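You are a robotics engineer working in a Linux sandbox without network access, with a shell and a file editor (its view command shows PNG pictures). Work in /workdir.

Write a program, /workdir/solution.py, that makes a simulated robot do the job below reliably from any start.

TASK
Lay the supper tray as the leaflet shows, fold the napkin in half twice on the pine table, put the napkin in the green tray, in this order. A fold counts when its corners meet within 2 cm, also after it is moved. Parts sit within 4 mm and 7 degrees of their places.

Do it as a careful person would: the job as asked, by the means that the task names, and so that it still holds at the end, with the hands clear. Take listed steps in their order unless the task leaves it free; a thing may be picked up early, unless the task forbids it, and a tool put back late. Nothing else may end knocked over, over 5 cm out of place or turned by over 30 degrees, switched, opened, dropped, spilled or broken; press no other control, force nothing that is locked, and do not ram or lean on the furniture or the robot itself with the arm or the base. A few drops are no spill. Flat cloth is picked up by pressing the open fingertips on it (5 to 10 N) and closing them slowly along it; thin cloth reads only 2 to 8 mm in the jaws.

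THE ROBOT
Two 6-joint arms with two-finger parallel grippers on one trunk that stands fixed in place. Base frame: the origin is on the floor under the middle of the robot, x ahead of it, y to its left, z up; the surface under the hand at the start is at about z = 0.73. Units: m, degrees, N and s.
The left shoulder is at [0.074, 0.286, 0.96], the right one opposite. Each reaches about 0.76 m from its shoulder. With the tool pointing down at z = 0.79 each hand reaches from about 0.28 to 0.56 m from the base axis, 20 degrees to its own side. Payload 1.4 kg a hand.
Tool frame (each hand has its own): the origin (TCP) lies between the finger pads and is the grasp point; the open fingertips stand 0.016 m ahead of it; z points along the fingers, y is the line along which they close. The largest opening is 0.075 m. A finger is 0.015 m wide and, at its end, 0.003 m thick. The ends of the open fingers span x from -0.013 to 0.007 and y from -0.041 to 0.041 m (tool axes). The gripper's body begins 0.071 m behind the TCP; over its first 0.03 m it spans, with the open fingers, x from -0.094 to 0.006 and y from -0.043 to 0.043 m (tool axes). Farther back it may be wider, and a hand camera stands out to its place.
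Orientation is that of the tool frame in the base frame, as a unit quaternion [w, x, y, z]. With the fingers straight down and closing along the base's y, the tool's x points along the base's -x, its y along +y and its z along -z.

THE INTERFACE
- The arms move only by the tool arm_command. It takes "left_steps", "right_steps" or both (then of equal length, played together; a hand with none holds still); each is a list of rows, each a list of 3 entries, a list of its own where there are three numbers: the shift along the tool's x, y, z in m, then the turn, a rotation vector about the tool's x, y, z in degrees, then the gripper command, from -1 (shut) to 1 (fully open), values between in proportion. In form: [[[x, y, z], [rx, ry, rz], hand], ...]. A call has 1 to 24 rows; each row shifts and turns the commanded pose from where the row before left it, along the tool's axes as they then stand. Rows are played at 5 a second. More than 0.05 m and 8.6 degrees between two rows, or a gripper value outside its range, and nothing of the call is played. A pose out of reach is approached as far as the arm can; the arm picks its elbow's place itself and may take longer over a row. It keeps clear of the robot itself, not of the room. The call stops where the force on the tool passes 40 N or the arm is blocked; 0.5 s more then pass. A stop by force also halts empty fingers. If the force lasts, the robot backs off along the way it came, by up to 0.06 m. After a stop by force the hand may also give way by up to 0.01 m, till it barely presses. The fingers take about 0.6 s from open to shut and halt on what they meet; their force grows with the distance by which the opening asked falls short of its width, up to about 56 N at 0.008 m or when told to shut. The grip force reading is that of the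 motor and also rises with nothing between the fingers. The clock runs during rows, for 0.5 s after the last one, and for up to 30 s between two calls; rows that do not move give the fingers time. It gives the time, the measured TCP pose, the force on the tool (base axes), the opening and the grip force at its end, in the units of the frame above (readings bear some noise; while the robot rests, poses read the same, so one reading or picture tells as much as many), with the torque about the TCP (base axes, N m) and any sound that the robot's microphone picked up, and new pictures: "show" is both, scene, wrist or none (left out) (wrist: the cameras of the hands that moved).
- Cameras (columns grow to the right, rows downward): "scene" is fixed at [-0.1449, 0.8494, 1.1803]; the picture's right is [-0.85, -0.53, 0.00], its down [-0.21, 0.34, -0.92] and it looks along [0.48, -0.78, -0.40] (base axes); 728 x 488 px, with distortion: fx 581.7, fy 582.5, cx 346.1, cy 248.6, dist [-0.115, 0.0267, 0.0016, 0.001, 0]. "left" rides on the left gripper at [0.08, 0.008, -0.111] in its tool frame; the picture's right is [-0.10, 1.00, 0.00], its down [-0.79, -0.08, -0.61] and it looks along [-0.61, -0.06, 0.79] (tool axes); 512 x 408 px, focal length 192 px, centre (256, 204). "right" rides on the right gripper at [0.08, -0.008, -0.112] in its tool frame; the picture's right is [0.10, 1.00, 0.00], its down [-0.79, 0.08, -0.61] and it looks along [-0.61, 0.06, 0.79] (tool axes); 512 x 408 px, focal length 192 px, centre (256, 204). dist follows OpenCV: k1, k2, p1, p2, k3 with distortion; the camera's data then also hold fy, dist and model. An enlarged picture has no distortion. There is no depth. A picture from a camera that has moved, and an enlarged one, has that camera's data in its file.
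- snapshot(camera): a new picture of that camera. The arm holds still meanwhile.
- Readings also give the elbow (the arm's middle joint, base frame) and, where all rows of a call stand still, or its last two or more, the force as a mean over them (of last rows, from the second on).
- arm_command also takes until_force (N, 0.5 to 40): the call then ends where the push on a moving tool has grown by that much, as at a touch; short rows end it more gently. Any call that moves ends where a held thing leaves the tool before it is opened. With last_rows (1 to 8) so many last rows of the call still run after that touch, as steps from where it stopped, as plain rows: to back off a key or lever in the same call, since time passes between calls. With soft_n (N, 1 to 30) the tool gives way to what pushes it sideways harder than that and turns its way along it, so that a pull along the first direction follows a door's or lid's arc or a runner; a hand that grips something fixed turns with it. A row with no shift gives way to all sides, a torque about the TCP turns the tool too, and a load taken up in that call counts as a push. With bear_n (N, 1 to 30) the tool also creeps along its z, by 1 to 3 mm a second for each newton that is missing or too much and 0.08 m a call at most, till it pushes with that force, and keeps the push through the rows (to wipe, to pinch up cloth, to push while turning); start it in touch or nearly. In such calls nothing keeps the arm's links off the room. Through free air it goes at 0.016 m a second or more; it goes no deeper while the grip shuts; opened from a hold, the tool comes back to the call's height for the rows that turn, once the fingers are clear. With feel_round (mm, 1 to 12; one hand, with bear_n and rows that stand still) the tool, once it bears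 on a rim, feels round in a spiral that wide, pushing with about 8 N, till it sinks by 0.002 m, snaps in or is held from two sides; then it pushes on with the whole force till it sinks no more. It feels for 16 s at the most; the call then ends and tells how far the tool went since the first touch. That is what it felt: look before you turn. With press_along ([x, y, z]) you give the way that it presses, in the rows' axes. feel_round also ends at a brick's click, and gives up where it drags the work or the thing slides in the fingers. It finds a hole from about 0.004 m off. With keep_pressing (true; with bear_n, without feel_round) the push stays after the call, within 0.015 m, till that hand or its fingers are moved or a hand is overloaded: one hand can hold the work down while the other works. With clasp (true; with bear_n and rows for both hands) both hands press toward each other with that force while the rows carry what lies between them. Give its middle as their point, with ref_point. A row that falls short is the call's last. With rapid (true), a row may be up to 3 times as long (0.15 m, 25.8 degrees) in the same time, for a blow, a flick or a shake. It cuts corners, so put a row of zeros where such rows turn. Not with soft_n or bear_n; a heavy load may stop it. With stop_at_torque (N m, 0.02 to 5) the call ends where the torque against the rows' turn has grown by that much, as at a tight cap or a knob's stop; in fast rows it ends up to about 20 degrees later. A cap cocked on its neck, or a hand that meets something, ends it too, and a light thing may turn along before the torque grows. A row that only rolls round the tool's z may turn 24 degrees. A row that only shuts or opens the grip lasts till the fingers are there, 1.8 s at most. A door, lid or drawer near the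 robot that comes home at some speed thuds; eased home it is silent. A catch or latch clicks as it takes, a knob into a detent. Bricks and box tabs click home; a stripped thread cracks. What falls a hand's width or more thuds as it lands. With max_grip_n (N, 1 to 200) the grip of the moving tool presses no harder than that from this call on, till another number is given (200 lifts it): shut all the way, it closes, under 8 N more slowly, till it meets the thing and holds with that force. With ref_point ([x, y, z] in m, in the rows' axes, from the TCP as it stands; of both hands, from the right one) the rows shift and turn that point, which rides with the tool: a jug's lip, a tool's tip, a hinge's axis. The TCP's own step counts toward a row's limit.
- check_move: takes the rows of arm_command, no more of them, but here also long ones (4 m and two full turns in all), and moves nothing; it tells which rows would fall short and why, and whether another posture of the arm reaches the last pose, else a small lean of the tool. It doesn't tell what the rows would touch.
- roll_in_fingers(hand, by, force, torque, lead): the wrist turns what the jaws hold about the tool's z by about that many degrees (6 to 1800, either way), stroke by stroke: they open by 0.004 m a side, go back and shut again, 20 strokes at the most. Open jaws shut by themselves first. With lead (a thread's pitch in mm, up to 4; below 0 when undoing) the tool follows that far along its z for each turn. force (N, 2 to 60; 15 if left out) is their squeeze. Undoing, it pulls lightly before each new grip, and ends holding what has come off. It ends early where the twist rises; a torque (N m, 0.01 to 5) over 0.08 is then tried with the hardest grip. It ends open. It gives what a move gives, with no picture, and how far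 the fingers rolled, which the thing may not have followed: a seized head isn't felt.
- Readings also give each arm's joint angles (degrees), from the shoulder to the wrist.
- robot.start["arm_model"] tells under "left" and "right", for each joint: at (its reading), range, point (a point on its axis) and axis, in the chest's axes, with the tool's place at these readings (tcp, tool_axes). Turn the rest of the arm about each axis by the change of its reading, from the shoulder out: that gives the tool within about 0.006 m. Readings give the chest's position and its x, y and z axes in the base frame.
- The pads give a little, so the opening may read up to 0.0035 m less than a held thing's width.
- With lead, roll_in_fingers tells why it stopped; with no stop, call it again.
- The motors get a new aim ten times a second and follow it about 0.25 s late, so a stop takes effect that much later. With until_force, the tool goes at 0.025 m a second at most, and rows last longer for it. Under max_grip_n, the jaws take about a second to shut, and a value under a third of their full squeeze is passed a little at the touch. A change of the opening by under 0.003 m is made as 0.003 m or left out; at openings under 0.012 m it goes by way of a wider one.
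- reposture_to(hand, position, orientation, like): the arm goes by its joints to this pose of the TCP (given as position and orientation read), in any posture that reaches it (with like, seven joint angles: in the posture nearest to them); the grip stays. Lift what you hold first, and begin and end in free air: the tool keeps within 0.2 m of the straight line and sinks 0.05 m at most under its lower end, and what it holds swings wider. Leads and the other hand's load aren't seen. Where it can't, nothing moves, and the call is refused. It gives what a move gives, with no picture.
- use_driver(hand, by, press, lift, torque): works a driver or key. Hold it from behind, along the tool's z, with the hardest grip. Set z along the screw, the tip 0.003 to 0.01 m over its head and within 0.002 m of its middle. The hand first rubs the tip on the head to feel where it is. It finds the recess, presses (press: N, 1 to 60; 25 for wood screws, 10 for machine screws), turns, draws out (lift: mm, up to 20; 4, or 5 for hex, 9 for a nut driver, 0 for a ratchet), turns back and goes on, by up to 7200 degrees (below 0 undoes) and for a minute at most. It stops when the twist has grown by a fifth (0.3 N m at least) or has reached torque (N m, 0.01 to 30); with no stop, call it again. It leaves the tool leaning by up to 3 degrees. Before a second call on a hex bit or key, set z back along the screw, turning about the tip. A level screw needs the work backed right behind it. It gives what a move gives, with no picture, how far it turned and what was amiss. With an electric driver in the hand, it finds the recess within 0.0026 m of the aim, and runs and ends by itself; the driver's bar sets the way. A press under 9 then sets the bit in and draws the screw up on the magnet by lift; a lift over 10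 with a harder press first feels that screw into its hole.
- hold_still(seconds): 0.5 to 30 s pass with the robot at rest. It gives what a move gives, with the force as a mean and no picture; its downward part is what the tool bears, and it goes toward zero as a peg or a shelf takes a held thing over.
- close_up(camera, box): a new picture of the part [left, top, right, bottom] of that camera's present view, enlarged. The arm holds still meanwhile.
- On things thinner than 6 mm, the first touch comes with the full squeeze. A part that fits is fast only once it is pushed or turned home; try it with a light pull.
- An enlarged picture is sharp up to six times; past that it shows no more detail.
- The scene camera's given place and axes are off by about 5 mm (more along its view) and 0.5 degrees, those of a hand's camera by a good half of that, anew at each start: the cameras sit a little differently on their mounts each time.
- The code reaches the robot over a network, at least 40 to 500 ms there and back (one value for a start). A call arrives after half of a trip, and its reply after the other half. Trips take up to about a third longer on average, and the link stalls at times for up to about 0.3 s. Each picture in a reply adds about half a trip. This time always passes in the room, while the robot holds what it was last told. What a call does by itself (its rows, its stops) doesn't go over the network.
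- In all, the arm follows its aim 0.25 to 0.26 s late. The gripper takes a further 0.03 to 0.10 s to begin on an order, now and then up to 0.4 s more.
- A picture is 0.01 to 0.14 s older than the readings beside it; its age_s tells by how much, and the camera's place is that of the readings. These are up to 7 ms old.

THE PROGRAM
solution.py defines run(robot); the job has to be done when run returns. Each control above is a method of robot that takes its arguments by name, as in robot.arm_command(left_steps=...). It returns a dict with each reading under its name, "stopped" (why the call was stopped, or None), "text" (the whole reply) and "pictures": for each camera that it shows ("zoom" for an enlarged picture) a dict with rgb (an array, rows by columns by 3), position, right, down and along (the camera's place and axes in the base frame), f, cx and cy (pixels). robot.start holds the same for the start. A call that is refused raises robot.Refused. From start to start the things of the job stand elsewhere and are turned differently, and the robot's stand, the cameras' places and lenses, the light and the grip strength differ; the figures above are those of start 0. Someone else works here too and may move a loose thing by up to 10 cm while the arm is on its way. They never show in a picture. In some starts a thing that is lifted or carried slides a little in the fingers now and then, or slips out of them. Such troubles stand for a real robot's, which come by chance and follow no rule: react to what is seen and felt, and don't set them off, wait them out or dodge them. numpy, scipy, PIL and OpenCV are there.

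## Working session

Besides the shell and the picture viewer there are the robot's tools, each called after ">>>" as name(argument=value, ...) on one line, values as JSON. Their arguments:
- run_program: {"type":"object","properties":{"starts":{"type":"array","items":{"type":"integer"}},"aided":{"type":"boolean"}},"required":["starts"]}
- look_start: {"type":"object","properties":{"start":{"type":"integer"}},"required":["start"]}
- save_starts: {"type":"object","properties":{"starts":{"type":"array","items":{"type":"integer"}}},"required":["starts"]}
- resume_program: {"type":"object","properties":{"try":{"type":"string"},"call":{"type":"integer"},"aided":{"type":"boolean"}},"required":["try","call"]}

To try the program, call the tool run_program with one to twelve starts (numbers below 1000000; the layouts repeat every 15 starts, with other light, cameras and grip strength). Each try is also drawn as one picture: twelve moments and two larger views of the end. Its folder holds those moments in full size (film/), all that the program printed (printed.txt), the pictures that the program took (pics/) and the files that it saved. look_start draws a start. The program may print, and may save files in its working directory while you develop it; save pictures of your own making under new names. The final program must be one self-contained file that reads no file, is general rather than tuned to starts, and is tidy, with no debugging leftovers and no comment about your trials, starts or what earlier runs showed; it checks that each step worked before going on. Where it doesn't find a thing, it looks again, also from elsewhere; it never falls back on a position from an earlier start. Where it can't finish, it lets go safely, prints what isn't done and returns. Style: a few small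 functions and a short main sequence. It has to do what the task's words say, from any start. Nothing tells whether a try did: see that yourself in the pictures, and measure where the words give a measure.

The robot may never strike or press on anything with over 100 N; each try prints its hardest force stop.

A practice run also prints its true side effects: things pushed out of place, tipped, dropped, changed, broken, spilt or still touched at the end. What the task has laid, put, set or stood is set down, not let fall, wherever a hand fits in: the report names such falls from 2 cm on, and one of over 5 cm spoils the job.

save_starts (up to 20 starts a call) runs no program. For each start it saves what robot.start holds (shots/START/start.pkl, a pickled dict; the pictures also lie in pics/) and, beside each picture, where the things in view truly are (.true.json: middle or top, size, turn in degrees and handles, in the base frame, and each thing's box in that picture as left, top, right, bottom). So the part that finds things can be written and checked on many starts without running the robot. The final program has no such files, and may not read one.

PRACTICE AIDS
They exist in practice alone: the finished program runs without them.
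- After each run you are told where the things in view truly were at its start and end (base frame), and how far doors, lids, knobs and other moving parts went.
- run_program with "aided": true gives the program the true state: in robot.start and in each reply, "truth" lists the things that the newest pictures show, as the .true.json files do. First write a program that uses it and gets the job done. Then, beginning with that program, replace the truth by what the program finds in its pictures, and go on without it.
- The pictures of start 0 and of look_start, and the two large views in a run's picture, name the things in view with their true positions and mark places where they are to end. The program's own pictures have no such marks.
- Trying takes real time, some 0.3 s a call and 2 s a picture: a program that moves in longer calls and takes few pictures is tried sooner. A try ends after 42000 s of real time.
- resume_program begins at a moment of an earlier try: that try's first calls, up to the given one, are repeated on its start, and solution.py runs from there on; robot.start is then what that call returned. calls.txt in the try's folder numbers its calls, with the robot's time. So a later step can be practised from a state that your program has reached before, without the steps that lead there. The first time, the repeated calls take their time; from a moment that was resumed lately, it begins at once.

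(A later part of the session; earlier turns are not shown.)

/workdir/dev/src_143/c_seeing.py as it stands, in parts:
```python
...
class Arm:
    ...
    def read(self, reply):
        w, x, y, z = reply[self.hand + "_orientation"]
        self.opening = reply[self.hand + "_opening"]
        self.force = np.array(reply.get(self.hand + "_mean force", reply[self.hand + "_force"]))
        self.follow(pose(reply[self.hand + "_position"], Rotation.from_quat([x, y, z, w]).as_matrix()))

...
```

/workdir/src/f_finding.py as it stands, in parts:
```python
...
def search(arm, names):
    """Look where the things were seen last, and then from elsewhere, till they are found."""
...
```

```bash
cd /workdir/runs && sed -n '/DROP relish/,$p' 147_start607/out.txt | grep -v "steer\|way " | cut -c1-170 | head -90
```

```text
DROP relish dish 0.107 [0.497, -0.305, 0.743] 0
Trying the relish dish again: test drop
#122 t=136.5   r6 [ 0.488 -0.302  0.839] F[-1.7, 0.9, -0.7] o=67.4 g=0
#124 t=139.9   r13 [ 0.527 -0.259  0.925] F[2.3, 0.0, -0.2] o=75.0 g=0
#125 snapshot {'camera': 'right'}
   fit r tray 20 20 20 0.11 arm [-0.3 -0.4 -0.3] [-0.1  0.   0. ] at [ 0.3841 -0.2867  0.73  ] [0.  0.  0.4]
   spot relish dish 0.84 0.61 [ 0.498 -0.306]
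#126 close_up {'camera': 'right', 'box': [171, 0, 264, 89]}
   fit r relish dish 48 48 48 0.09 arm [ 0.2  0.1 -1.1] [0.1 0.  0. ] at [ 0.4982 -0.3054  0.7302] [-0.  -0.1  0. ]
   off relish dish [84.  -1.4 -4.8] 0.1
#127 t=141.4   r2 [ 0.527 -0.259  0.925] F[1.1, -0.3, -0.7] o=75.0 g=0
   plan relish dish 1.46 tilt 0 spins -90 -90
#131 t=146.0   r15 [ 0.498 -0.3    0.81 ] F[0.8, -0.4, 0.9] o=75.0 g=0
#132 snapshot {'camera': 'right'}
   fit r tray 130 129 128 0.23 arm [0.  1.1 0.1] [-0.  -0.1 -0. ] at [ 0.3841 -0.2867  0.73  ] [0.  0.  0.4]
#133 close_up {'camera': 'right', 'box': [197, 111, 296, 204]}
   fit r relish dish 48 48 48 0.09 arm [-0.  -0.  -0.2] [-0.  0. -0.] at [ 0.4993 -0.3058  0.7303] [0. 0. 0.]
#134 t=148.0   r5 [ 0.496 -0.301  0.782] F[0.1, -1.0, 0.2] o=75.0 g=0
#135 close_up {'camera': 'right', 'box': [195, 120, 308, 223]}
   fit r relish dish 48 48 48 0.1 arm [-0.   0.1  0.2] [-0. -0.  0.] at [ 0.4992 -0.3061  0.7302] [0.3 0.1 0. ]
#136 t=149.4   r3 [ 0.497 -0.301  0.765] F[-1.1, 0.4, 0.0] o=75.0 g=0
#137 t=150.4   r2 [ 0.497 -0.302  0.752] F[0.5, -0.2, 0.6] o=75.0 g=0
#138 snapshot {'camera': 'right'}
   ERR relish dish est-true [ 1.  -0.2  0.4] true-place [84.  -2.  -5.2] tilt 0.3 0 yaw -0.4 113.0
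#139 t=166.8 {'max_grip_n': 30}  r4 [ 0.493 -0.302  0.751] F[-1.4, -0.2, 1.4] o=57.8 g=30
#141 t=168.3   r4 [ 0.491 -0.3    0.765] F[1.0, -0.4, -4.4] o=57.8 g=30
#142 t=170.2   r6 [ 0.417 -0.299  0.797] F[0.7, 0.6, -0.9] o=55.2 g=29
#143 snapshot {'camera': 'right'}
   fit r tray 176 45 30 0.42 arm [ 0.   0.5 -0.6] [ 0.1 -0.   0. ] at [ 0.3841 -0.2867  0.73  ] [0.  0.  0.4]
   find tray [ 0.519  0.358 -0.382  0.   ]
   fit r tray 153 67 60 0.21 arm [ 0.  -0.  -0.7] [-0.1 -0.  -0. ] at [ 0.362  -0.3667  0.73  ] [ 0.   0.  -0.3]
#144 close_up {'camera': 'right', 'box': [182, 132, 317, 247]}
   fit r relish dish 34 25 24 0.15 arm [ 0.2 -0.4  0.2] [-0. -0.  0.] at [ 0.4202 -0.3034  0.7758] [ 0.1 -0.8  0.1]
   fit r relish dish 34 25 24 0.15 arm [ 0.2 -0.4  0.2] [-0. -0.  0.] at [ 0.4202 -0.3034  0.7758] [ 0.1 -0.8  0.1]
   fit r relish dish 36 28 22 0.36 arm [-0.1  0.1 -0.7] [ 0.  0. -0.] at [ 0.4208 -0.3045  0.7722] [-0.7 -1.8  0.1]
   fit r relish dish 39 22 19 0.18 arm [ 0.1  1.2 -0.7] [ 0. -0.  0.] at [ 0.4206 -0.3067  0.7639] [-0.1 -0.6  0.1]
   ERR relish dish est-true [-23.1  -1.8   6.4] true-place [29.3  2.  35.8] tilt 1.0 13 yaw -0.3 115.0
#145 t=172.7   r4 [ 0.408 -0.299  0.778] F[-2.1, 0.0, -0.1] o=55.2 g=28
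#146 t=173.7   r2 [ 0.412 -0.3    0.77 ] F[0.1, 0.4, 0.4] o=55.2 g=29
#147 snapshot {'camera': 'right'}
   fit r tray 105 29 19 0.39 arm [ 2.   0.1 -1.2] [ 0.  -0.1  0. ] at [ 0.3841 -0.2867  0.73  ] [0.  0.  0.4]
   find tray [ 0.402  0.35  -0.382 -8.   ]
#148 close_up {'camera': 'right', 'box': [182, 132, 317, 247]}
   fit r relish dish 34 30 25 0.28 arm [-0.1 -0.3  0.2] [-0. -0. -0.] at [ 0.4155 -0.3046  0.7494] [ 0.3 -0.1  0.6]
   fit r relish dish 35 30 26 0.27 arm [-0.1 -0.3  0.3] [-0.  0. -0.] at [ 0.4156 -0.3047  0.7488] [ 0.6 -0.3  0.6]
   fit r relish dish 37 29 25 0.27 arm [-0.4  0.3 -0.7] [ 0.  0. -0.] at [ 0.4162 -0.3059  0.7453] [-0.4 -0.9  0.6]
   fit r relish dish 40 31 24 0.34 arm [-0.9  1.3 -1.2] [ 0.  0. -0.] at [ 0.4172 -0.3081  0.7409] [-1.3 -0.3  0.5]
   ERR relish dish est-true [-23.2  -0.7   6. ] true-place [24.3 -0.1  9.8] tilt 0.2 12 yaw 0.2 116.0
#149 t=175.4   r1 [ 0.412 -0.3    0.769] F[-2.1, -0.3, 2.5] o=55.2 g=29
#150 t=176.3   r1 [ 0.412 -0.3    0.768] F[-1.2, -0.8, 5.8] o=55.2 g=29
#151 t=177.3   r2 [ 0.412 -0.299  0.768] F[-2.5, -0.6, 11.4] o=55.2 g=30
#152 t=178.4   r2 [ 0.414 -0.3    0.766] F[-0.7, -0.7, 16.2] o=55.0 g=29
#153 snapshot {'camera': 'right'}
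   fit r tray 105 31 26 0.22 arm [ 1.7 -0.4 -1.8] [ 0.  -0.1 -0. ] at [ 0.3841 -0.2867  0.73  ] [0.  0.  0.3]
   find tray [ 0.381  0.35  -0.382 -8.   ]
#154 close_up {'camera': 'right', 'box': [182, 132, 317, 247]}
   fit r relish dish 33 28 24 0.26 arm [-0.1 -0.2  0. ] [-0.  0. -0.] at [ 0.4173 -0.3039  0.7453] [0.7 0.  0.5]
   fit r relish dish 33 28 24 0.23 arm [-0.1 -0.2  0. ] [-0.  0. -0.] at [ 0.4173 -0.3039  0.7454] [0.7 0.1 0.5]
   fit r relish dish 36 31 25 0.34 arm [-0.4  0.5 -0.7] [ 0.  0. -0.] at [ 0.418  -0.3055  0.74  ] [-0.2 -0.9  0.5]
   fit r relish dish 38 31 24 0.36 arm [-0.7  1.2 -1.5] [ 0.  0. -0.] at [ 0.4186 -0.3069  0.7369] [-1.   0.   0.5]
   ERR relish dish est-true [-22.3   0.    2.7] true-place [25.3 -0.   7.8] tilt 0.5 9 yaw 0.1 116.0
#155 t=180.1   r1 [ 0.414 -0.299  0.765] F[-1.4, -1.4, 16.8] o=55.0 g=29
#156 t=180.9   r1 [ 0.414 -0.3    0.764] F[-1.8, -0.8, 18.3] o=55.0 g=29
#157 t=181.7   r1 [ 0.414 -0.299  0.763] F[-1.5, -2.3, 21.3] o=55.0 g=29
#158 t=182.7   r2 [ 0.414 -0.299  0.762] F[-2.4, -2.9, 24.9] o=55.0 g=29
#159 snapshot {'camera': 'right'}
   fit r tray 94 18 17 0.1 arm [ 1.3 -0.2 -1.6] [ 0.1 -0.1  0. ] at [ 0.3841 -0.2867  0.73  ] [0.  0.  0.4]
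   find tray [ 0.357  0.35  -0.384 -8.   ]
#160 close_up {'camera': 'right', 'box': [182, 132, 317, 247]}
   fit r relish dish 33 30 30 0.31 arm [-0.4  0.3  0.3] [ 0.  0. -0.] at [ 0.4186 -0.3049  0.7405] [ 0.5 -1.6  0.2]
   ERR relish dish est-true [-22.1  -0.8  -1.2] true-place [26.3 -0.   6.8] tilt 1.7 6 yaw -0.1 116.0
#161 t=184.6   r2 [ 0.415 -0.299  0.763] F[0.3, -1.8, 20.8] o=55.0 g=29
#162 t=185.4   r1 [ 0.414 -0.299  0.763] F[0.5, -2.4, 18.9] o=55.0 g=28
#163 t=186.2   r1 [ 0.414 -0.299  0.762] F[-0.5, -2.8, 20.8] o=55.0 g=29
#164 t=187.0   r1 [ 0.414 -0.299  0.762] F[-1.6, -1.9, 23.1] o=55.0 g=29
#165 snapshot {'camera': 'right'}
   ERR relish dish est-true [-22.1  -0.8  -1.2] true-place [26.3 -0.   6.8] tilt 1.7 5 yaw -0.1 116.0
#166 t=188.7  stopped in row 2 (right hand): the force on the tool passed its limit at 56 N (the readings are from after the stop); the commanded pose is now the measured
#167 t=190.9   r8 [ 0.406 -0.298  0.794] F[0.1, -0.8, -0.6] o=68.0 g=0
#168 snapshot {'camera': 'right'}
   fit r tray 113 36 25 0.44 arm [ 0.2 -0.7 -0.5] [0.1 0.  0.1] at [ 0.3838 -0.2863  0.73  ] [0.  0.  0.3]
#169 close_up {'camera': 'right', 'box': [203, 119, 312, 218]}
   fit r relish dish 48 48 48 0.09 arm [ 0.1 -0.  -0.8] [-0. -0. -0.] at [ 0.4131 -0.3046  0.7402] [-0.4  0.4  0.3]
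   off relish dish [-0.9 -0.3  5.2] 0.5
#170 t=192.3   r2 [ 0.406 -0.299  0.795] F[-0.7, 0.3, 0.2] o=74.7 g=0
   plan relish dish 1.46 tilt 0 spins -90 -90
#174 t=194.7   r5 [ 0.411 -0.3    0.814] F[-0.4, 0.8, 1.1] o=74.7 g=0
#175 snapshot {'camera': 'right'}
   fit r tray 145 42 32 0.44 arm [-0.1 -0.6 -0.4] [0.  0.  0.1] at [ 0.3839 -0.2864  0.73  ] [0.  0.  0.3]
#176 close_up {'camera': 'right', 'box': [199, 110, 301, 206]}
```

View /workdir/runs/147_start607/film.png

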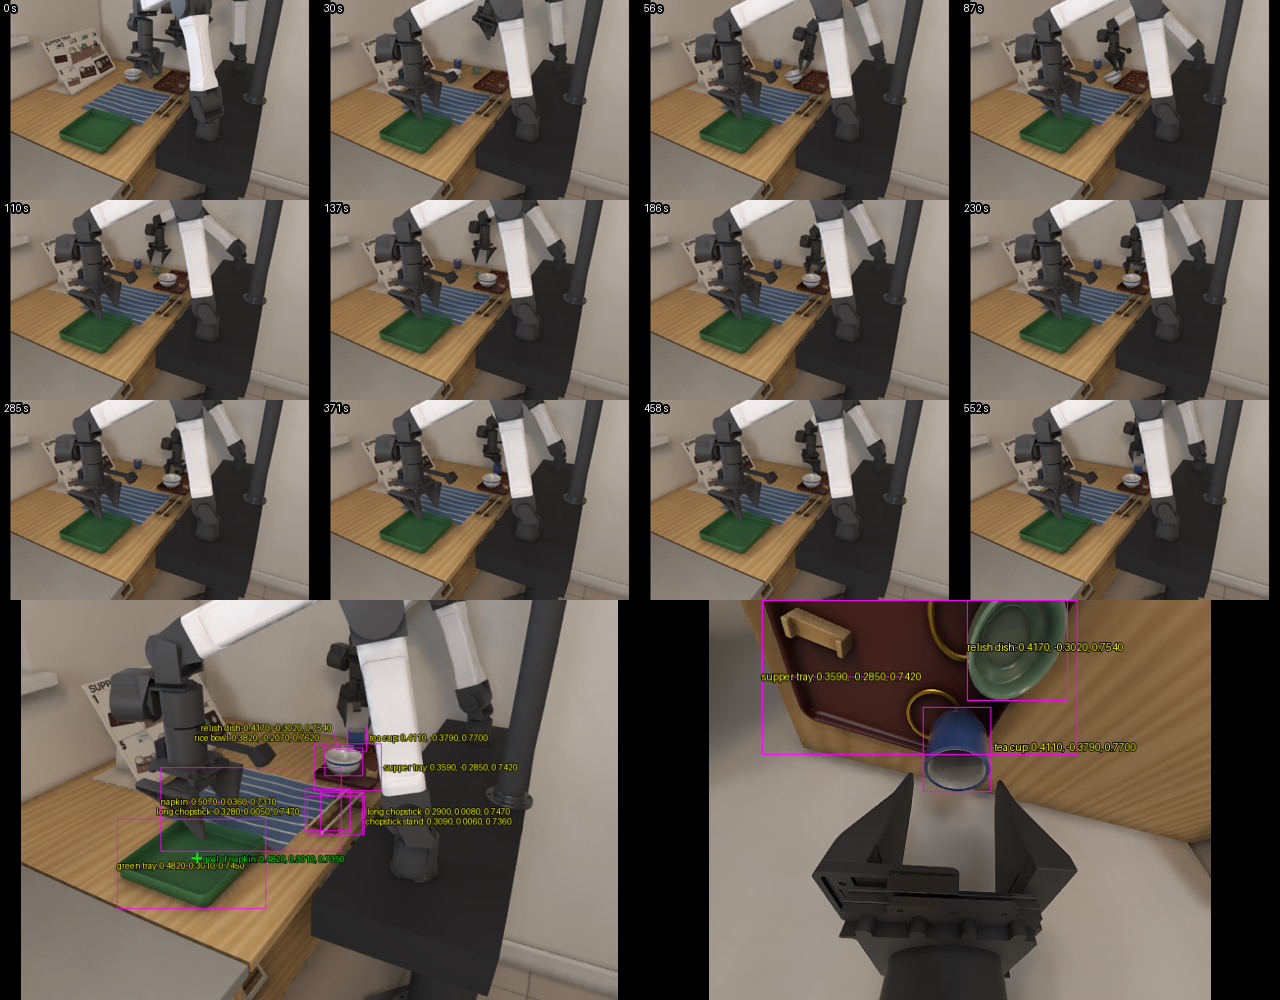

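```bash
cd /workdir && sed -n '1,/^def survey/p' src/e_survey.py; cd runs; sed -n '/DROP relish/,/RESULT relish/p' 147_start608/out.txt | grep -v "steer\|way " | cut -c1-170 | sed -n 12,50p; echo; sed -n '/DROP tea/,$p' 147_start602/out.txt | grep "spot\|tea cup" | cut -c1-170
```

```text
# ---------------------------------------------------------------- looking round

# Poses (x, y, z, yaw, tilt, roll) of the left and the right hand, well above all that stands on the table.
LOOKOUTS = [
    ((0.33, 0.28, 0.93, 0, -5, 0), (0.30, -0.28, 0.93, 0, -5, 0)),
    ((0.38, 0.28, 0.90, 70, 5, 0), (0.36, -0.20, 0.88, -75, 10, 0)),
    ((0.35, -0.08, 0.90, -5, -5, -20), (0.45, -0.32, 0.93, 0, 0, 0)),
    ((0.40, 0.28, 0.88, -75, 15, 0), (0.38, -0.30, 0.88, 70, 15, 0)),
]
ON_TABLE = [0.05, 0.05, 1e-4, 1e-4, 1e-4, 0.2]    # how uncertain the place and the turn of a tray are at first
TRAYS = {"tray": ("red", TRAY_HALF, 0.008), "green tray": ("green", (GREEN_HALF, GREEN_HALF), 0.02)}


def lookout(x, y, z, *angles):
    return pose((x, y, z), pointing(*angles))


def find_tray(view, name, known):
    """Search the whole view for one of the trays; if its place is known, this tells the arm's errors."""
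    estimate, (colour, half, height) = view.arm.estimate, TRAYS[name]
    masks = from_above(view, TABLE + height)
    score, x, y, yaw = best_match(masks[colour], ~masks[colour], masks["seen"], [rectangle(*half)], range(-40, 45, 8))
    TRACE("find", name, np.round([score, x, y, yaw], 3))  # DEV
    if score < 0.5:
        return False
    before = estimate.mean.copy(), estimate.cov.copy(), dict(estimate.slots)
    if not known:
        estimate.put(name, flat_pose(x, y, TABLE, yaw), ON_TABLE)
    middle = view.pixels((x, y, TABLE))
    mean, _ = estimate.solve(lambda m: (view.pixels(estimate.get(name, m)[:3], view.camera(m)) - middle) / 4,
                             [view.arm.hand, name], estimate.mean, 99)
    if (known and fit(view, name, 0.014, mean=mean)) or fit(view, name, 0.025, mean=mean):
        return True
    estimate.mean, estimate.cov, estimate.slots = before
    return False


def find_wall(view):
    """Where the table ends to the right of the tray, counted from the tray's middle."""
    estimate, masks = view.arm.estimate, from_above(view)
    x, y = estimate.get("tray")[:2]
    rows, ys = np.abs(GRID[:, 0, 0] - x - 0.15) < 0.2, GRID[0, :, 1]
    bare = masks["wood"][rows].sum(axis=0) <= 0.25 * masks["seen"][rows].sum(axis=0)
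    wall = ys[bare & (ys < y - TRAY_HALF[1] - 0.02)].max()
    TRACE("wall", wall - y)  # DEV
    return wall - y


def overview(arms, z=TABLE):
    """The colour masks of the whole table, laid on the level z, each half as the hand above it sees it."""
    estimate = arms[0].estimate
    x = max(estimate.get("tray")[0] - 0.02, 0.27)
    y = (estimate.get("tray")[1] + estimate.get("green tray")[1]) / 2
    reply = move({arm: [lookout(x, y + 0.15 * arm.side, 1.03, -8 * arm.side, 15)] for arm in arms},
                 step=0.04, opening=WIDE, show="wrist")
    views = [View(arm, reply["pictures"][arm.hand]) for arm in arms]
    for view, (nearer, farther) in zip(views[::-1], itertools.permutations(TRAYS)):
        if not fit(view, nearer, 0.012):
            find_tray(view, nearer, False)
        fit(view, farther, 0.012)
    left, right = (from_above(view, z) for view in views)
    on_left = left["seen"] & ((GRID[..., 1] > y) | ~right["seen"])
    return {name: np.where(on_left, left[name], right[name]) for name in left if name != "rgb"}


def find_obstacles(estimate, masks):
    """Find the chopsticks' stand by its dark rails, and the leaflet by its lower edge."""
    ahead, left = np.moveaxis(GRID - estimate.get("tray")[:2], -1, 0)
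    dark = masks["brown"] & (left > TRAY_HALF[1] + 0.01) & (ahead < 0.2)
    rails = [rectangle(0.014, 0.06), *(rectangle(0.035, 0.006) + (0, y) for y in (-0.063, 0.063))]
    score, x, y, yaw = best_match(dark, ~dark, masks["seen"], rails, range(-40, 41, 4))
    TRACE("stand", np.round([score, x, y, yaw], 3))  # DEV
    if score > 0.25:
        estimate.put("stand", flat_pose(x, y, TABLE, yaw), [0.01] * 6)
    paper = ndimage.binary_opening(masks["white"], iterations=3) & (ahead > 0.2)
    foot = paper & np.roll(masks["wood"] | masks["cloth"], 7, axis=0)
    depth, width = BOXES["leaflet"].half
    score, x, y, yaw = best_match(foot, ~foot, masks["seen"], [rectangle(0.005, width)], range(-30, 31, 2))
    TRACE("leaflet", np.round([score, x, y, yaw], 3))  # DEV
    if score > 0.25:
        estimate.put("leaflet", flat_pose(x, y, TABLE, yaw) @ pose((depth - 0.007, 0, 0)), [0.01] * 6)


def survey(arms):
   plan relish dish 1.46 tilt 0 spins -90 -90
#107 t=172.9   r15 [ 0.394 -0.301  0.807] F[-0.9, -1.1, 0.9] o=74.9 g=0
#108 snapshot {'camera': 'right'}
   fit r tray 129 129 128 0.3 arm [-0.6  0.2  0.3] [-0.1 -0.1  0.1] at [ 0.2844 -0.289   0.73  ] [0.  0.  0.1]
#109 close_up {'camera': 'right', 'box': [205, 108, 307, 204]}
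   fit r relish dish 48 48 48 0.02 arm [-0.   0.   0.1] [-0. -0.  0.] at [ 0.397  -0.309   0.7301] [ 0.1  0.  -0. ]
#110 t=176.4   r4 [ 0.395 -0.302  0.782] F[-0.5, -0.2, 0.0] o=74.9 g=0
#111 close_up {'camera': 'right', 'box': [199, 114, 314, 219]}
   fit r relish dish 48 48 48 0.16 arm [-0.   0.1  0.2] [-0. -0.  0.] at [ 0.3968 -0.3088  0.73  ] [ 0.3  0.  -0. ]
#112 t=178.7   r3 [ 0.396 -0.301  0.764] F[-1.6, 0.1, 0.8] o=74.9 g=0
#113 t=180.1   r2 [ 0.395 -0.3    0.752] F[0.8, 0.3, 0.9] o=74.9 g=0
#114 snapshot {'camera': 'right'}
   ERR relish dish est-true [ 0.3 -0.2  0.2] true-place [82.  -2.  -5.2] tilt 0.3 0 yaw -0.1 154.0
#115 t=197.3 {'max_grip_n': 30}  r4 [ 0.394 -0.3    0.752] F[-0.5, -0.1, 0.7] o=59.3 g=29
#117 t=199.8   r4 [ 0.391 -0.3    0.77 ] F[-0.7, 1.0, -5.0] o=59.3 g=29
#118 t=201.9   r6 [ 0.318 -0.297  0.797] F[1.2, -0.3, -1.6] o=56.2 g=29
#119 snapshot {'camera': 'right'}
   fit r tray 190 71 52 0.52 arm [-0.1  0.4 -0.5] [0.1 0.  0. ] at [ 0.2845 -0.289   0.73  ] [ 0.  -0.   0.1]
   find tray [ 0.472  0.262 -0.388 -8.   ]
#120 close_up {'camera': 'right', 'box': [188, 130, 323, 245]}
   fit r relish dish 35 27 26 0.24 arm [-0.1 -0.6  0.1] [-0. -0. -0.] at [ 0.319  -0.3066  0.7751] [-0.5 -0.9  0.1]
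   fit r relish dish 35 27 26 0.24 arm [-0.1 -0.6  0.1] [-0. -0. -0.] at [ 0.319  -0.3066  0.775 ] [-0.5 -0.8  0.1]
   fit r relish dish 40 34 25 0.37 arm [-0.6  0.4 -0.3] [ 0.  0. -0.] at [ 0.3199 -0.3086  0.768 ] [-0.9 -1.7  0.1]
   fit r relish dish 41 27 23 0.35 arm [-0.4  0.9 -0.9] [ 0.  0. -0.] at [ 0.3196 -0.3096  0.7636] [-0.8 -0.4  0.1]
   ERR relish dish est-true [-11.1  -2.6   4.8] true-place [15.3  1.8 35.8] tilt 1.0 12 yaw -0.0 154.0
#121 t=205.6   r4 [ 0.309 -0.298  0.779] F[-0.8, 0.4, 0.0] o=56.2 g=28
#122 t=206.9   r2 [ 0.31  -0.296  0.772] F[-1.1, 0.5, 0.2] o=56.2 g=28
#123 snapshot {'camera': 'right'}
   fit r tray 100 38 33 0.34 arm [-0.1  0.1 -0. ] [-0.  0.  0.] at [ 0.2844 -0.289   0.73  ] [0.  0.  0.1]
   find tray [ 0.369  0.26  -0.374 -8.   ]
#124 close_up {'camera': 'right', 'box': [188, 130, 323, 245]}
   fit r relish dish 37 26 19 0.46 arm [-0.6 -0.   0.5] [-0.  0. -0.] at [ 0.3118 -0.3068  0.747 ] [0.5 0.3 0.3]
   fit r relish dish 40 30 23 0.5 arm [-1.4  0.5  0.8] [-0.   0.  -0.1] at [ 0.313  -0.3077  0.7449] [ 1.  -0.1  0.3]
   fit r relish dish 41 30 23 0.4 arm [-1.   1.  -0.2] [ 0.   0.  -0.1] at [ 0.3127 -0.3088  0.7413] [-0.2  0.2  0.3]
   fit r relish dish 42 30 24 0.42 arm [-1.   1.3 -1.1] [ 0.   0.  -0.1] at [ 0.3128 -0.3095  0.7392] [-0.8  0.7  0.3]
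   ERR relish dish est-true [-10.7  -2.6   5.1] true-place [7.3 2.6 9.8] tilt 0.8 11 yaw 0.1 154.0
#125 t=210.1   r1 [ 0.315 -0.296  0.769] F[-0.2, -0.1, 2.0] o=56.2 g=28
#126 t=211.3   r1 [ 0.315 -0.297  0.768] F[-0.5, -2.0, 4.5] o=56.2 g=29
#127 t=212.7   r2 [ 0.315 -0.297  0.768] F[-1.6, -2.5, 15.7] o=56.2 g=29

DROP tea cup 0.067 [0.398, -0.43, 0.773] 10
Trying the tea cup again: test drop
   spot tea cup 0.29 0.21 [ 0.742 -0.18 ]
   spot tea cup 0.32 0.07 [ 0.402 -0.438]
   spot tea cup 0.28 0.21 [ 0.744 -0.178]
   spot tea cup 0.29 0.1 [ 0.756 -0.154]
   spot tea cup 0.06 0.07 [0.462 0.124]
   spot tea cup 0.35 0.16 [ 0.754 -0.17 ]
   spot tea cup 0.4 0.5 [ 0.39  -0.412]
   fit r tea cup 75 18 13 0.39 arm [ 0. -0. -0.] [ 0. -0.  0.] at [ 0.4032 -0.4045  0.7404] [ -0.5 -19.9  -0. ]
   spot tea cup 0.51 0.11 [ 0.344 -0.412]
   fit r tea cup 76 45 37 0.43 arm [-0.   0.   0.1] [-0. -0.  0.] at [ 0.3441 -0.4108  0.7237] [ 2.6  3.5 -0. ]
   fit r tea cup 75 41 34 0.19 arm [-0.1 -0.   0.1] [-0. -0. -0.] at [ 0.3463 -0.407   0.727 ] [ 4.9  0.7 -0. ]
   fit r tea cup 75 42 28 0.66 arm [ 0.2 -0.1  0.1] [-0.  -0.   0.1] at [ 0.3277 -0.4215  0.7357] [-9.5 15.2 -0. ]
   fit r tea cup 78 30 25 0.29 arm [-0.1  0.  -0. ] [-0.  0. -0.] at [ 0.345  -0.4306  0.7405] [-19.8  -0.7   0. ]
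RESULT tea cup FAILED the tea cup was not found [0.398, -0.43, 0.773] 10
```

```bash
cd /workdir/runs; for s in 610 611 603; do echo == $s; sed -n '/DROP tea/,$p' 147_start$s/out.txt | grep -v "steer\|way \|green tray" | cut -c1-150 | head -38; done; grep -B12 "passed its limit" 147_start611/out.txt | grep -v "steer\|way " | cut -c1-150
```

```text
== 610
DROP tea cup 0.078 [0.455, -0.47, 0.774] 11
Trying the tea cup again: test drop
#149 t=160.3   r6 [ 0.464 -0.474  0.858] F[1.1, -0.2, -1.7] o=64.6 g=0
#151 t=162.5   r7 [ 0.57  -0.393  0.912] F[-3.6, 0.0, -0.8] o=74.6 g=0
#152 snapshot {'camera': 'right'}
   spot tea cup 0.11 0.06 [ 0.596 -0.16 ]
#154 t=164.4   r5 [ 0.503 -0.37   0.917] F[-2.8, 1.0, -1.2] o=74.6 g=0
#155 snapshot {'camera': 'right'}
   fit r tray 43 29 29 0.11 arm [ 0.  -0.1  0.1] [-0.  -0.  -0.1] at [ 0.3871 -0.3808  0.73  ] [-0.   0.   0.3]
   spot tea cup 0.32 0.3 [ 0.426 -0.466]
#157 t=166.4   r5 [ 0.588 -0.367  0.908] F[-5.0, 0.6, -1.7] o=74.6 g=0
#158 snapshot {'camera': 'right'}
   spot tea cup 0.22 0.23 [ 0.602 -0.152]
#160 t=169.9   r13 [ 0.368 -0.127  0.924] F[1.2, -0.1, 0.0] o=74.6 g=0
#161 snapshot {'camera': 'right'}
   fit r tray 20 20 20 0.11 arm [ 0.7 -0.2  0.4] [-0.1 -0.1  0.1] at [ 0.3871 -0.3808  0.73  ] [-0.   0.   0.3]
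   spot tea cup 0.3 0.62 [0.592 0.022]
#163 t=171.9   r5 [ 0.355 -0.036  0.922] F[-0.7, 1.1, -0.1] o=74.6 g=0
#164 snapshot {'camera': 'right'}
   spot tea cup 0.27 0.32 [ 0.576 -0.028]
#166 t=175.1   r11 [ 0.532 -0.235  0.923] F[-1.8, -1.0, -0.9] o=74.6 g=0
#167 snapshot {'camera': 'right'}
   spot tea cup 0.32 0.66 [0.616 0.   ]
#169 t=177.4   r7 [ 0.368 -0.234  0.927] F[2.0, -0.3, 0.4] o=74.6 g=0
#170 snapshot {'camera': 'right'}
   fit r tray 129 93 87 0.21 arm [-0.2 -0.3  0.8] [-0.2 -0.1 -0.1] at [ 0.3871 -0.3808  0.73  ] [-0.   0.   0.3]
   spot tea cup 0.6 0.7 [ 0.42  -0.466]
#171 close_up {'camera': 'right', 'box': [0, 35, 109, 129]}
   fit r tea cup 74 20 17 0.46 arm [ 0. -0. -0.] [ 0. -0.  0.] at [ 0.419  -0.465   0.7303] [-0.   0.5  0. ]
   fit r tea cup 74 20 15 0.47 arm [ 0. -0. -0.] [0. 0. 0.] at [ 0.4193 -0.4647  0.7305] [ 0.1 -0.2 -0. ]
#172 close_up {'camera': 'right', 'box': [0, 39, 112, 134]}
   fit r tea cup 74 18 13 0.42 arm [ 0.1 -0.1  0. ] [-0. -0. -0.] at [ 0.4291 -0.4531  0.7388] [  6.5 -18.3   0. ]
#174 t=180.1   r7 [ 0.369 -0.367  0.928] F[0.9, 0.1, 0.1] o=74.6 g=0
#175 snapshot {'camera': 'right'}
   fit r tray 129 115 111 0.11 arm [-0.5  1.4 -0.8] [ 0.2 -0.   0.1] at [ 0.3871 -0.3809  0.73  ] [-0.   0.   0.3]
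   spot tea cup 0.54 0.69 [ 0.414 -0.468]
#176 close_up {'camera': 'right', 'box': [159, 109, 225, 178]}
   fit r tea cup 75 37 26 0.52 arm [-0.1  0.  -0. ] [-0. -0. -0.] at [ 0.4194 -0.4685  0.73  ] [2.9 0.3 0. ]
== 611
DROP tea cup 0.074 [0.351, -0.378, 0.774] 13
Trying the tea cup again: test drop
#193 t=246.6   r6 [ 0.354 -0.375  0.859] F[0.4, -0.1, -1.0] o=64.0 g=0
#195 t=249.1   r7 [ 0.482 -0.305  0.929] F[-1.8, -0.6, -0.5] o=74.9 g=0
#196 snapshot {'camera': 'right'}
   spot tea cup 0.33 0.64 [0.548 0.034]
#198 t=251.2   r3 [ 0.436 -0.278  0.927] F[3.1, -0.1, 0.7] o=74.9 g=0
#199 snapshot {'camera': 'right'}
   fit r tray 35 35 35 0.09 arm [2.2 0.4 0.4] [ 0.1 -0.2  0. ] at [ 0.2841 -0.2796  0.73  ] [ 0.   0.  -0.4]
   spot tea cup 0.3 0.64 [0.552 0.078]
#201 t=254.0   r5 [ 0.517 -0.278  0.922] F[3.4, -0.3, 1.7] o=74.9 g=0
#202 snapshot {'camera': 'right'}
   spot tea cup 0.4 0.66 [0.554 0.036]
#203 close_up {'camera': 'right', 'box': [432, 102, 512, 174]}
   fit r tea cup 68 17 12 0.55 arm [-0. -0.  0.] [ 0. -0. -0.] at [0.5529 0.0393 0.73  ] [-0.  0. -0.]
   fit r tea cup 68 17 12 0.54 arm [-0. -0.  0.] [ 0. -0. -0.] at [0.5529 0.0393 0.73  ] [-0.  0. -0.]
#205 t=258.7   r13 [ 0.264 -0.029  0.926] F[-0.1, -0.7, 1.1] o=74.9 g=0
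#206 snapshot {'camera': 'right'}
   spot tea cup 0.22 0.1 [0.508 0.002]
#208 t=261.2   r5 [0.261 0.062 0.925] F[-0.7, -1.8, -0.1] o=74.9 g=0
#209 snapshot {'camera': 'right'}
   spot tea cup 0.29 0.43 [0.522 0.126]
#211 t=265.2   r11 [ 0.446 -0.141  0.928] F[2.4, 0.6, 0.5] o=74.9 g=0
#212 snapshot {'camera': 'right'}
   spot tea cup 0.18 0.1 [0.528 0.146]
#214 t=268.3   r7 [ 0.279 -0.131  0.93 ] F[-1.5, -0.3, -1.4] o=74.9 g=0
#215 snapshot {'camera': 'right'}
   fit r tray 45 45 45 0.16 arm [3.  1.  0.4] [-0.1 -0.4  0.3] at [ 0.2841 -0.2797  0.73  ] [ 0.   0.  -0.4]
   spot tea cup 0.28 0.66 [0.52  0.038]
#217 t=271.4   r7 [ 0.279 -0.276  0.931] F[1.9, 0.0, 1.1] o=74.9 g=0
#218 snapshot {'camera': 'right'}
   fit r tray 173 138 134 0.21 arm [0.9 1.1 0.2] [ 0.1 -0.2 -0.1] at [ 0.2841 -0.2797  0.73  ] [ 0.   0.  -0.4]
   spot tea cup 0.59 0.66 [ 0.314 -0.368]
#219 close_up {'camera': 'right', 'box': [145, 87, 219, 162]}
   fit r tea cup 75 46 37 0.39 arm [ 0. -0. -0.] [ 0.  0. -0.] at [ 0.314  -0.3686  0.7313] [1.  1.2 0. ]
   fit r tea cup 76 46 37 0.41 arm [-0. -0. -0.] [ 0.  0. -0.] at [ 0.3143 -0.3685  0.7311] [ 1.3  1.1 -0. ]
#220 close_up {'camera': 'right', 'box': [140, 84, 216, 162]}
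   fit r tea cup 76 39 23 0.71 arm [-0.  0.  0.] [-0. -0. -0.] at [ 0.3117 -0.3866  0.7391] [-20.2   1.2  -0. ]
== 603
DROP tea cup 0.087 [0.372, -0.387, 0.775] 5
Trying the tea cup again: test drop
#174 t=207.5   r6 [ 0.367 -0.383  0.859] F[0.3, 0.3, -1.9] o=64.5 g=0
#176 t=211.1   r13 [ 0.51  -0.307  0.928] F[-3.9, 1.1, -2.1] o=75.0 g=0
#177 snapshot {'camera': 'right'}
   spot tea cup 0.17 0.09 [ 0.518 -0.024]
#179 t=213.5   r5 [ 0.437 -0.28   0.929] F[0.9, -0.3, -0.2] o=75.0 g=0
#180 snapshot {'camera': 'right'}
   fit r tray 35 35 35 0.11 arm [-0.7  0.1  0. ] [0.  0.1 0.1] at [ 0.2827 -0.2859  0.73  ] [0. 0. 0.]
   spot tea cup 0.49 0.68 [ 0.424 -0.376]
#181 close_up {'camera': 'right', 'box': [132, 29, 221, 126]}
   fit r tea cup 77 19 13 0.7 arm [-0. -0.  0.] [ 0. -0. -0.] at [ 0.425  -0.3752  0.73  ] [-0.  0.  0.]
   fit r tea cup 77 18 13 0.52 arm [-0.  -0.  -0.1] [ 0. -0. -0.] at [ 0.4248 -0.375   0.73  ] [-0.  0.  0.]
#183 t=216.3   r5 [ 0.517 -0.279  0.927] F[-2.7, -0.7, -1.3] o=75.0 g=0
#184 snapshot {'camera': 'right'}
   spot tea cup 0.31 0.53 [0.528 0.008]
#186 t=220.4   r13 [ 0.267 -0.025  0.928] F[-0.9, -1.1, 0.2] o=75.0 g=0
#187 snapshot {'camera': 'right'}
   fit r tray 12 12 12 0.1 arm [ 0.6 -0.3  0.3] [-0.1 -0.1  0. ] at [ 0.2827 -0.2859  0.73  ] [0. 0. 0.]
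   spot tea cup 0.12 0.06 [0.468 0.144]
#189 t=222.9   r5 [0.262 0.069 0.928] F[-0.1, 1.2, -0.4] o=75.0 g=0
#190 snapshot {'camera': 'right'}
   spot tea cup 0.22 0.11 [0.504 0.102]
#192 t=226.5   r11 [ 0.448 -0.139  0.932] F[-1.8, -0.2, -0.2] o=75.0 g=0
#193 snapshot {'camera': 'right'}
   spot tea cup 0.19 0.3 [0.528 0.068]
#195 t=229.4   r7 [ 0.281 -0.13   0.932] F[2.4, 0.4, 0.4] o=75.0 g=0
#196 snapshot {'camera': 'right'}
   fit r tray 50 50 50 0.22 arm [ 0.9 -0.8 -0.1] [-0.1 -0.1  0.1] at [ 0.2827 -0.2859  0.73  ] [0. 0. 0.]
   spot tea cup 0.46 0.53 [ 0.386 -0.35 ]
#197 close_up {'camera': 'right', 'box': [0, 0, 107, 98]}
#198 close_up {'camera': 'right', 'box': [0, 0, 111, 96]}
#200 t=232.9   r7 [ 0.284 -0.276  0.933] F[2.1, 0.8, -0.1] o=75.0 g=0
#201 snapshot {'camera': 'right'}
   fit r tray 162 162 162 0.12 arm [-0.4  0.9  0.4] [ 0.  -0.   0.1] at [ 0.2827 -0.2859  0.73  ] [0.  0.  0.1]
   spot tea cup 0.34 0.73 [0.296 0.064]
RESULT tea cup FAILED the tea cup was not found [0.426, -0.387, 0.756] 89
wall 298.3099036216736 cpu 25.202280344000002
   fit r relish dish 35 15 14 0.27 arm [-0.5  1.4 -0. ] [-0.  0. -0.] at [ 0.3166 -0.2998  0.7246] [ 0.7  0.2 -0.3]
   ERR relish dish est-true [-1.9  2.1  3.5] true-place [ 2.  -0.   2.8] tilt 0.4 11 yaw -0.0 -51.0
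#134 t=186.6   r1 [ 0.31  -0.3    0.763] F[-1.6, -1.7, 18.3] o=55.4 g=26
#135 t=187.6   r1 [ 0.31  -0.3    0.763] F[-1.9, -0.4, 17.3] o=55.4 g=26
#136 t=188.6   r1 [ 0.31  -0.3    0.763] F[-1.2, 0.9, 20.8] o=55.4 g=26
#137 t=189.5   r1 [ 0.31  -0.301  0.763] F[-4.4, -0.2, 29.0] o=55.4 g=26
#138 snapshot {'camera': 'right'}
   ERR relish dish est-true [-1.9  2.1  3.5] true-place [ 2.  -0.   2.8] tilt 0.4 11 yaw -0.0 -51.0
#139 t=191.2  stopped in row 2 (right hand): the force on the tool passed its limit at 58 N (the readings are from after the stop); the commanded pose
```

```bash
cd /workdir/runs/147_start602/pics && python3 -c "
import cv2,numpy as np,glob
f=sorted(glob.glob('*_right.png'))[-8:]
im=[cv2.resize(cv2.imread(x),(500,400)) for x in [f[1],f[6],f[7]]]
cv2.imwrite('/workdir/dev/m1.jpg',np.hstack(im))"; cd /workdir/runs; python3 - <<'E'
import glob,re,numpy as np
# force read just before the release of a thing, in ordinary runs
F=[]
for f in glob.glob('1[123]*/out.txt')+glob.glob('147*/out.txt'):
    L=open(f).read().splitlines(); last=None
    for i,l in enumerate(L):
        m=re.search(r' r\d+ \[.*?\] F\[(.*?)\] o=(\S+) g=(\d+)',l)
        if m: last=(float(m[1].split(',')[2]),float(m[2]),int(m[3]))
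        if 'ERR' in l and 'snapshot' in L[i-1] and last and last[2]>10: F.append((last[0],l.split()[1],f[:12]))
F.sort(); print(len(F), np.quantile([x[0] for x in F],[.5,.9,.97,.99])); print(F[-40:])
E
```

```text
356 [ 0.4    3.1    5.815 15.79 ]
[(3.0, 'first', '127_start647'), (3.0, 'relish', '147_start600'), (3.0, 'second', '122_start662'), (3.0, 'second', '127_start422'), (3.2, 'first', '133_start715'), (3.2, 'first', '133_start730'), (3.2, 'second', '122_start647'), (3.4, 'first', '122_start664'), (3.4, 'first', '126_start347'), (3.5, 'first', '122_start649'), (3.5, 'relish', '122_start654'), (3.5, 'relish', '123_start406'), (3.6, 'first', '122_start650'), (3.7, 'first', '115_start427'), (3.7, 'first', '115_start433'), (3.7, 'relish', '147_start601'), (3.7, 'second', '115_start409'), (3.8, 'first', '133_start699'), (3.9, 'tea', '114_start499'), (3.9, 'tea', '147_start607'), (4.0, 'second', '135_start686'), (4.1, 'first', '122_start662'), (4.2, 'relish', '147_start605'), (4.2, 'relish', '147_start607'), (4.3, 'second', '125_start686'), (4.5, 'tea', '122_start670'), (4.7, 'tea', '147_start607'), (5.4, 'tea', '147_start607'), (5.5, 'tea', '115_start427'), (6.4, 'relish', '147_start604'), (6.7, 'relish', '147_start607'), (8.1, 'relish', '147_start607'), (8.1, 'tea', '147_start607'), (10.8, 'tea', '147_start607'), (12.2, 'relish', '147_start607'), (15.7, 'relish', '147_start603'), (15.9, 'tea', '114_start529'), (16.6, 'tea', '147_start607'), (23.1, 'relish', '147_start607'), (29.0, 'relish', '147_start611')]
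```

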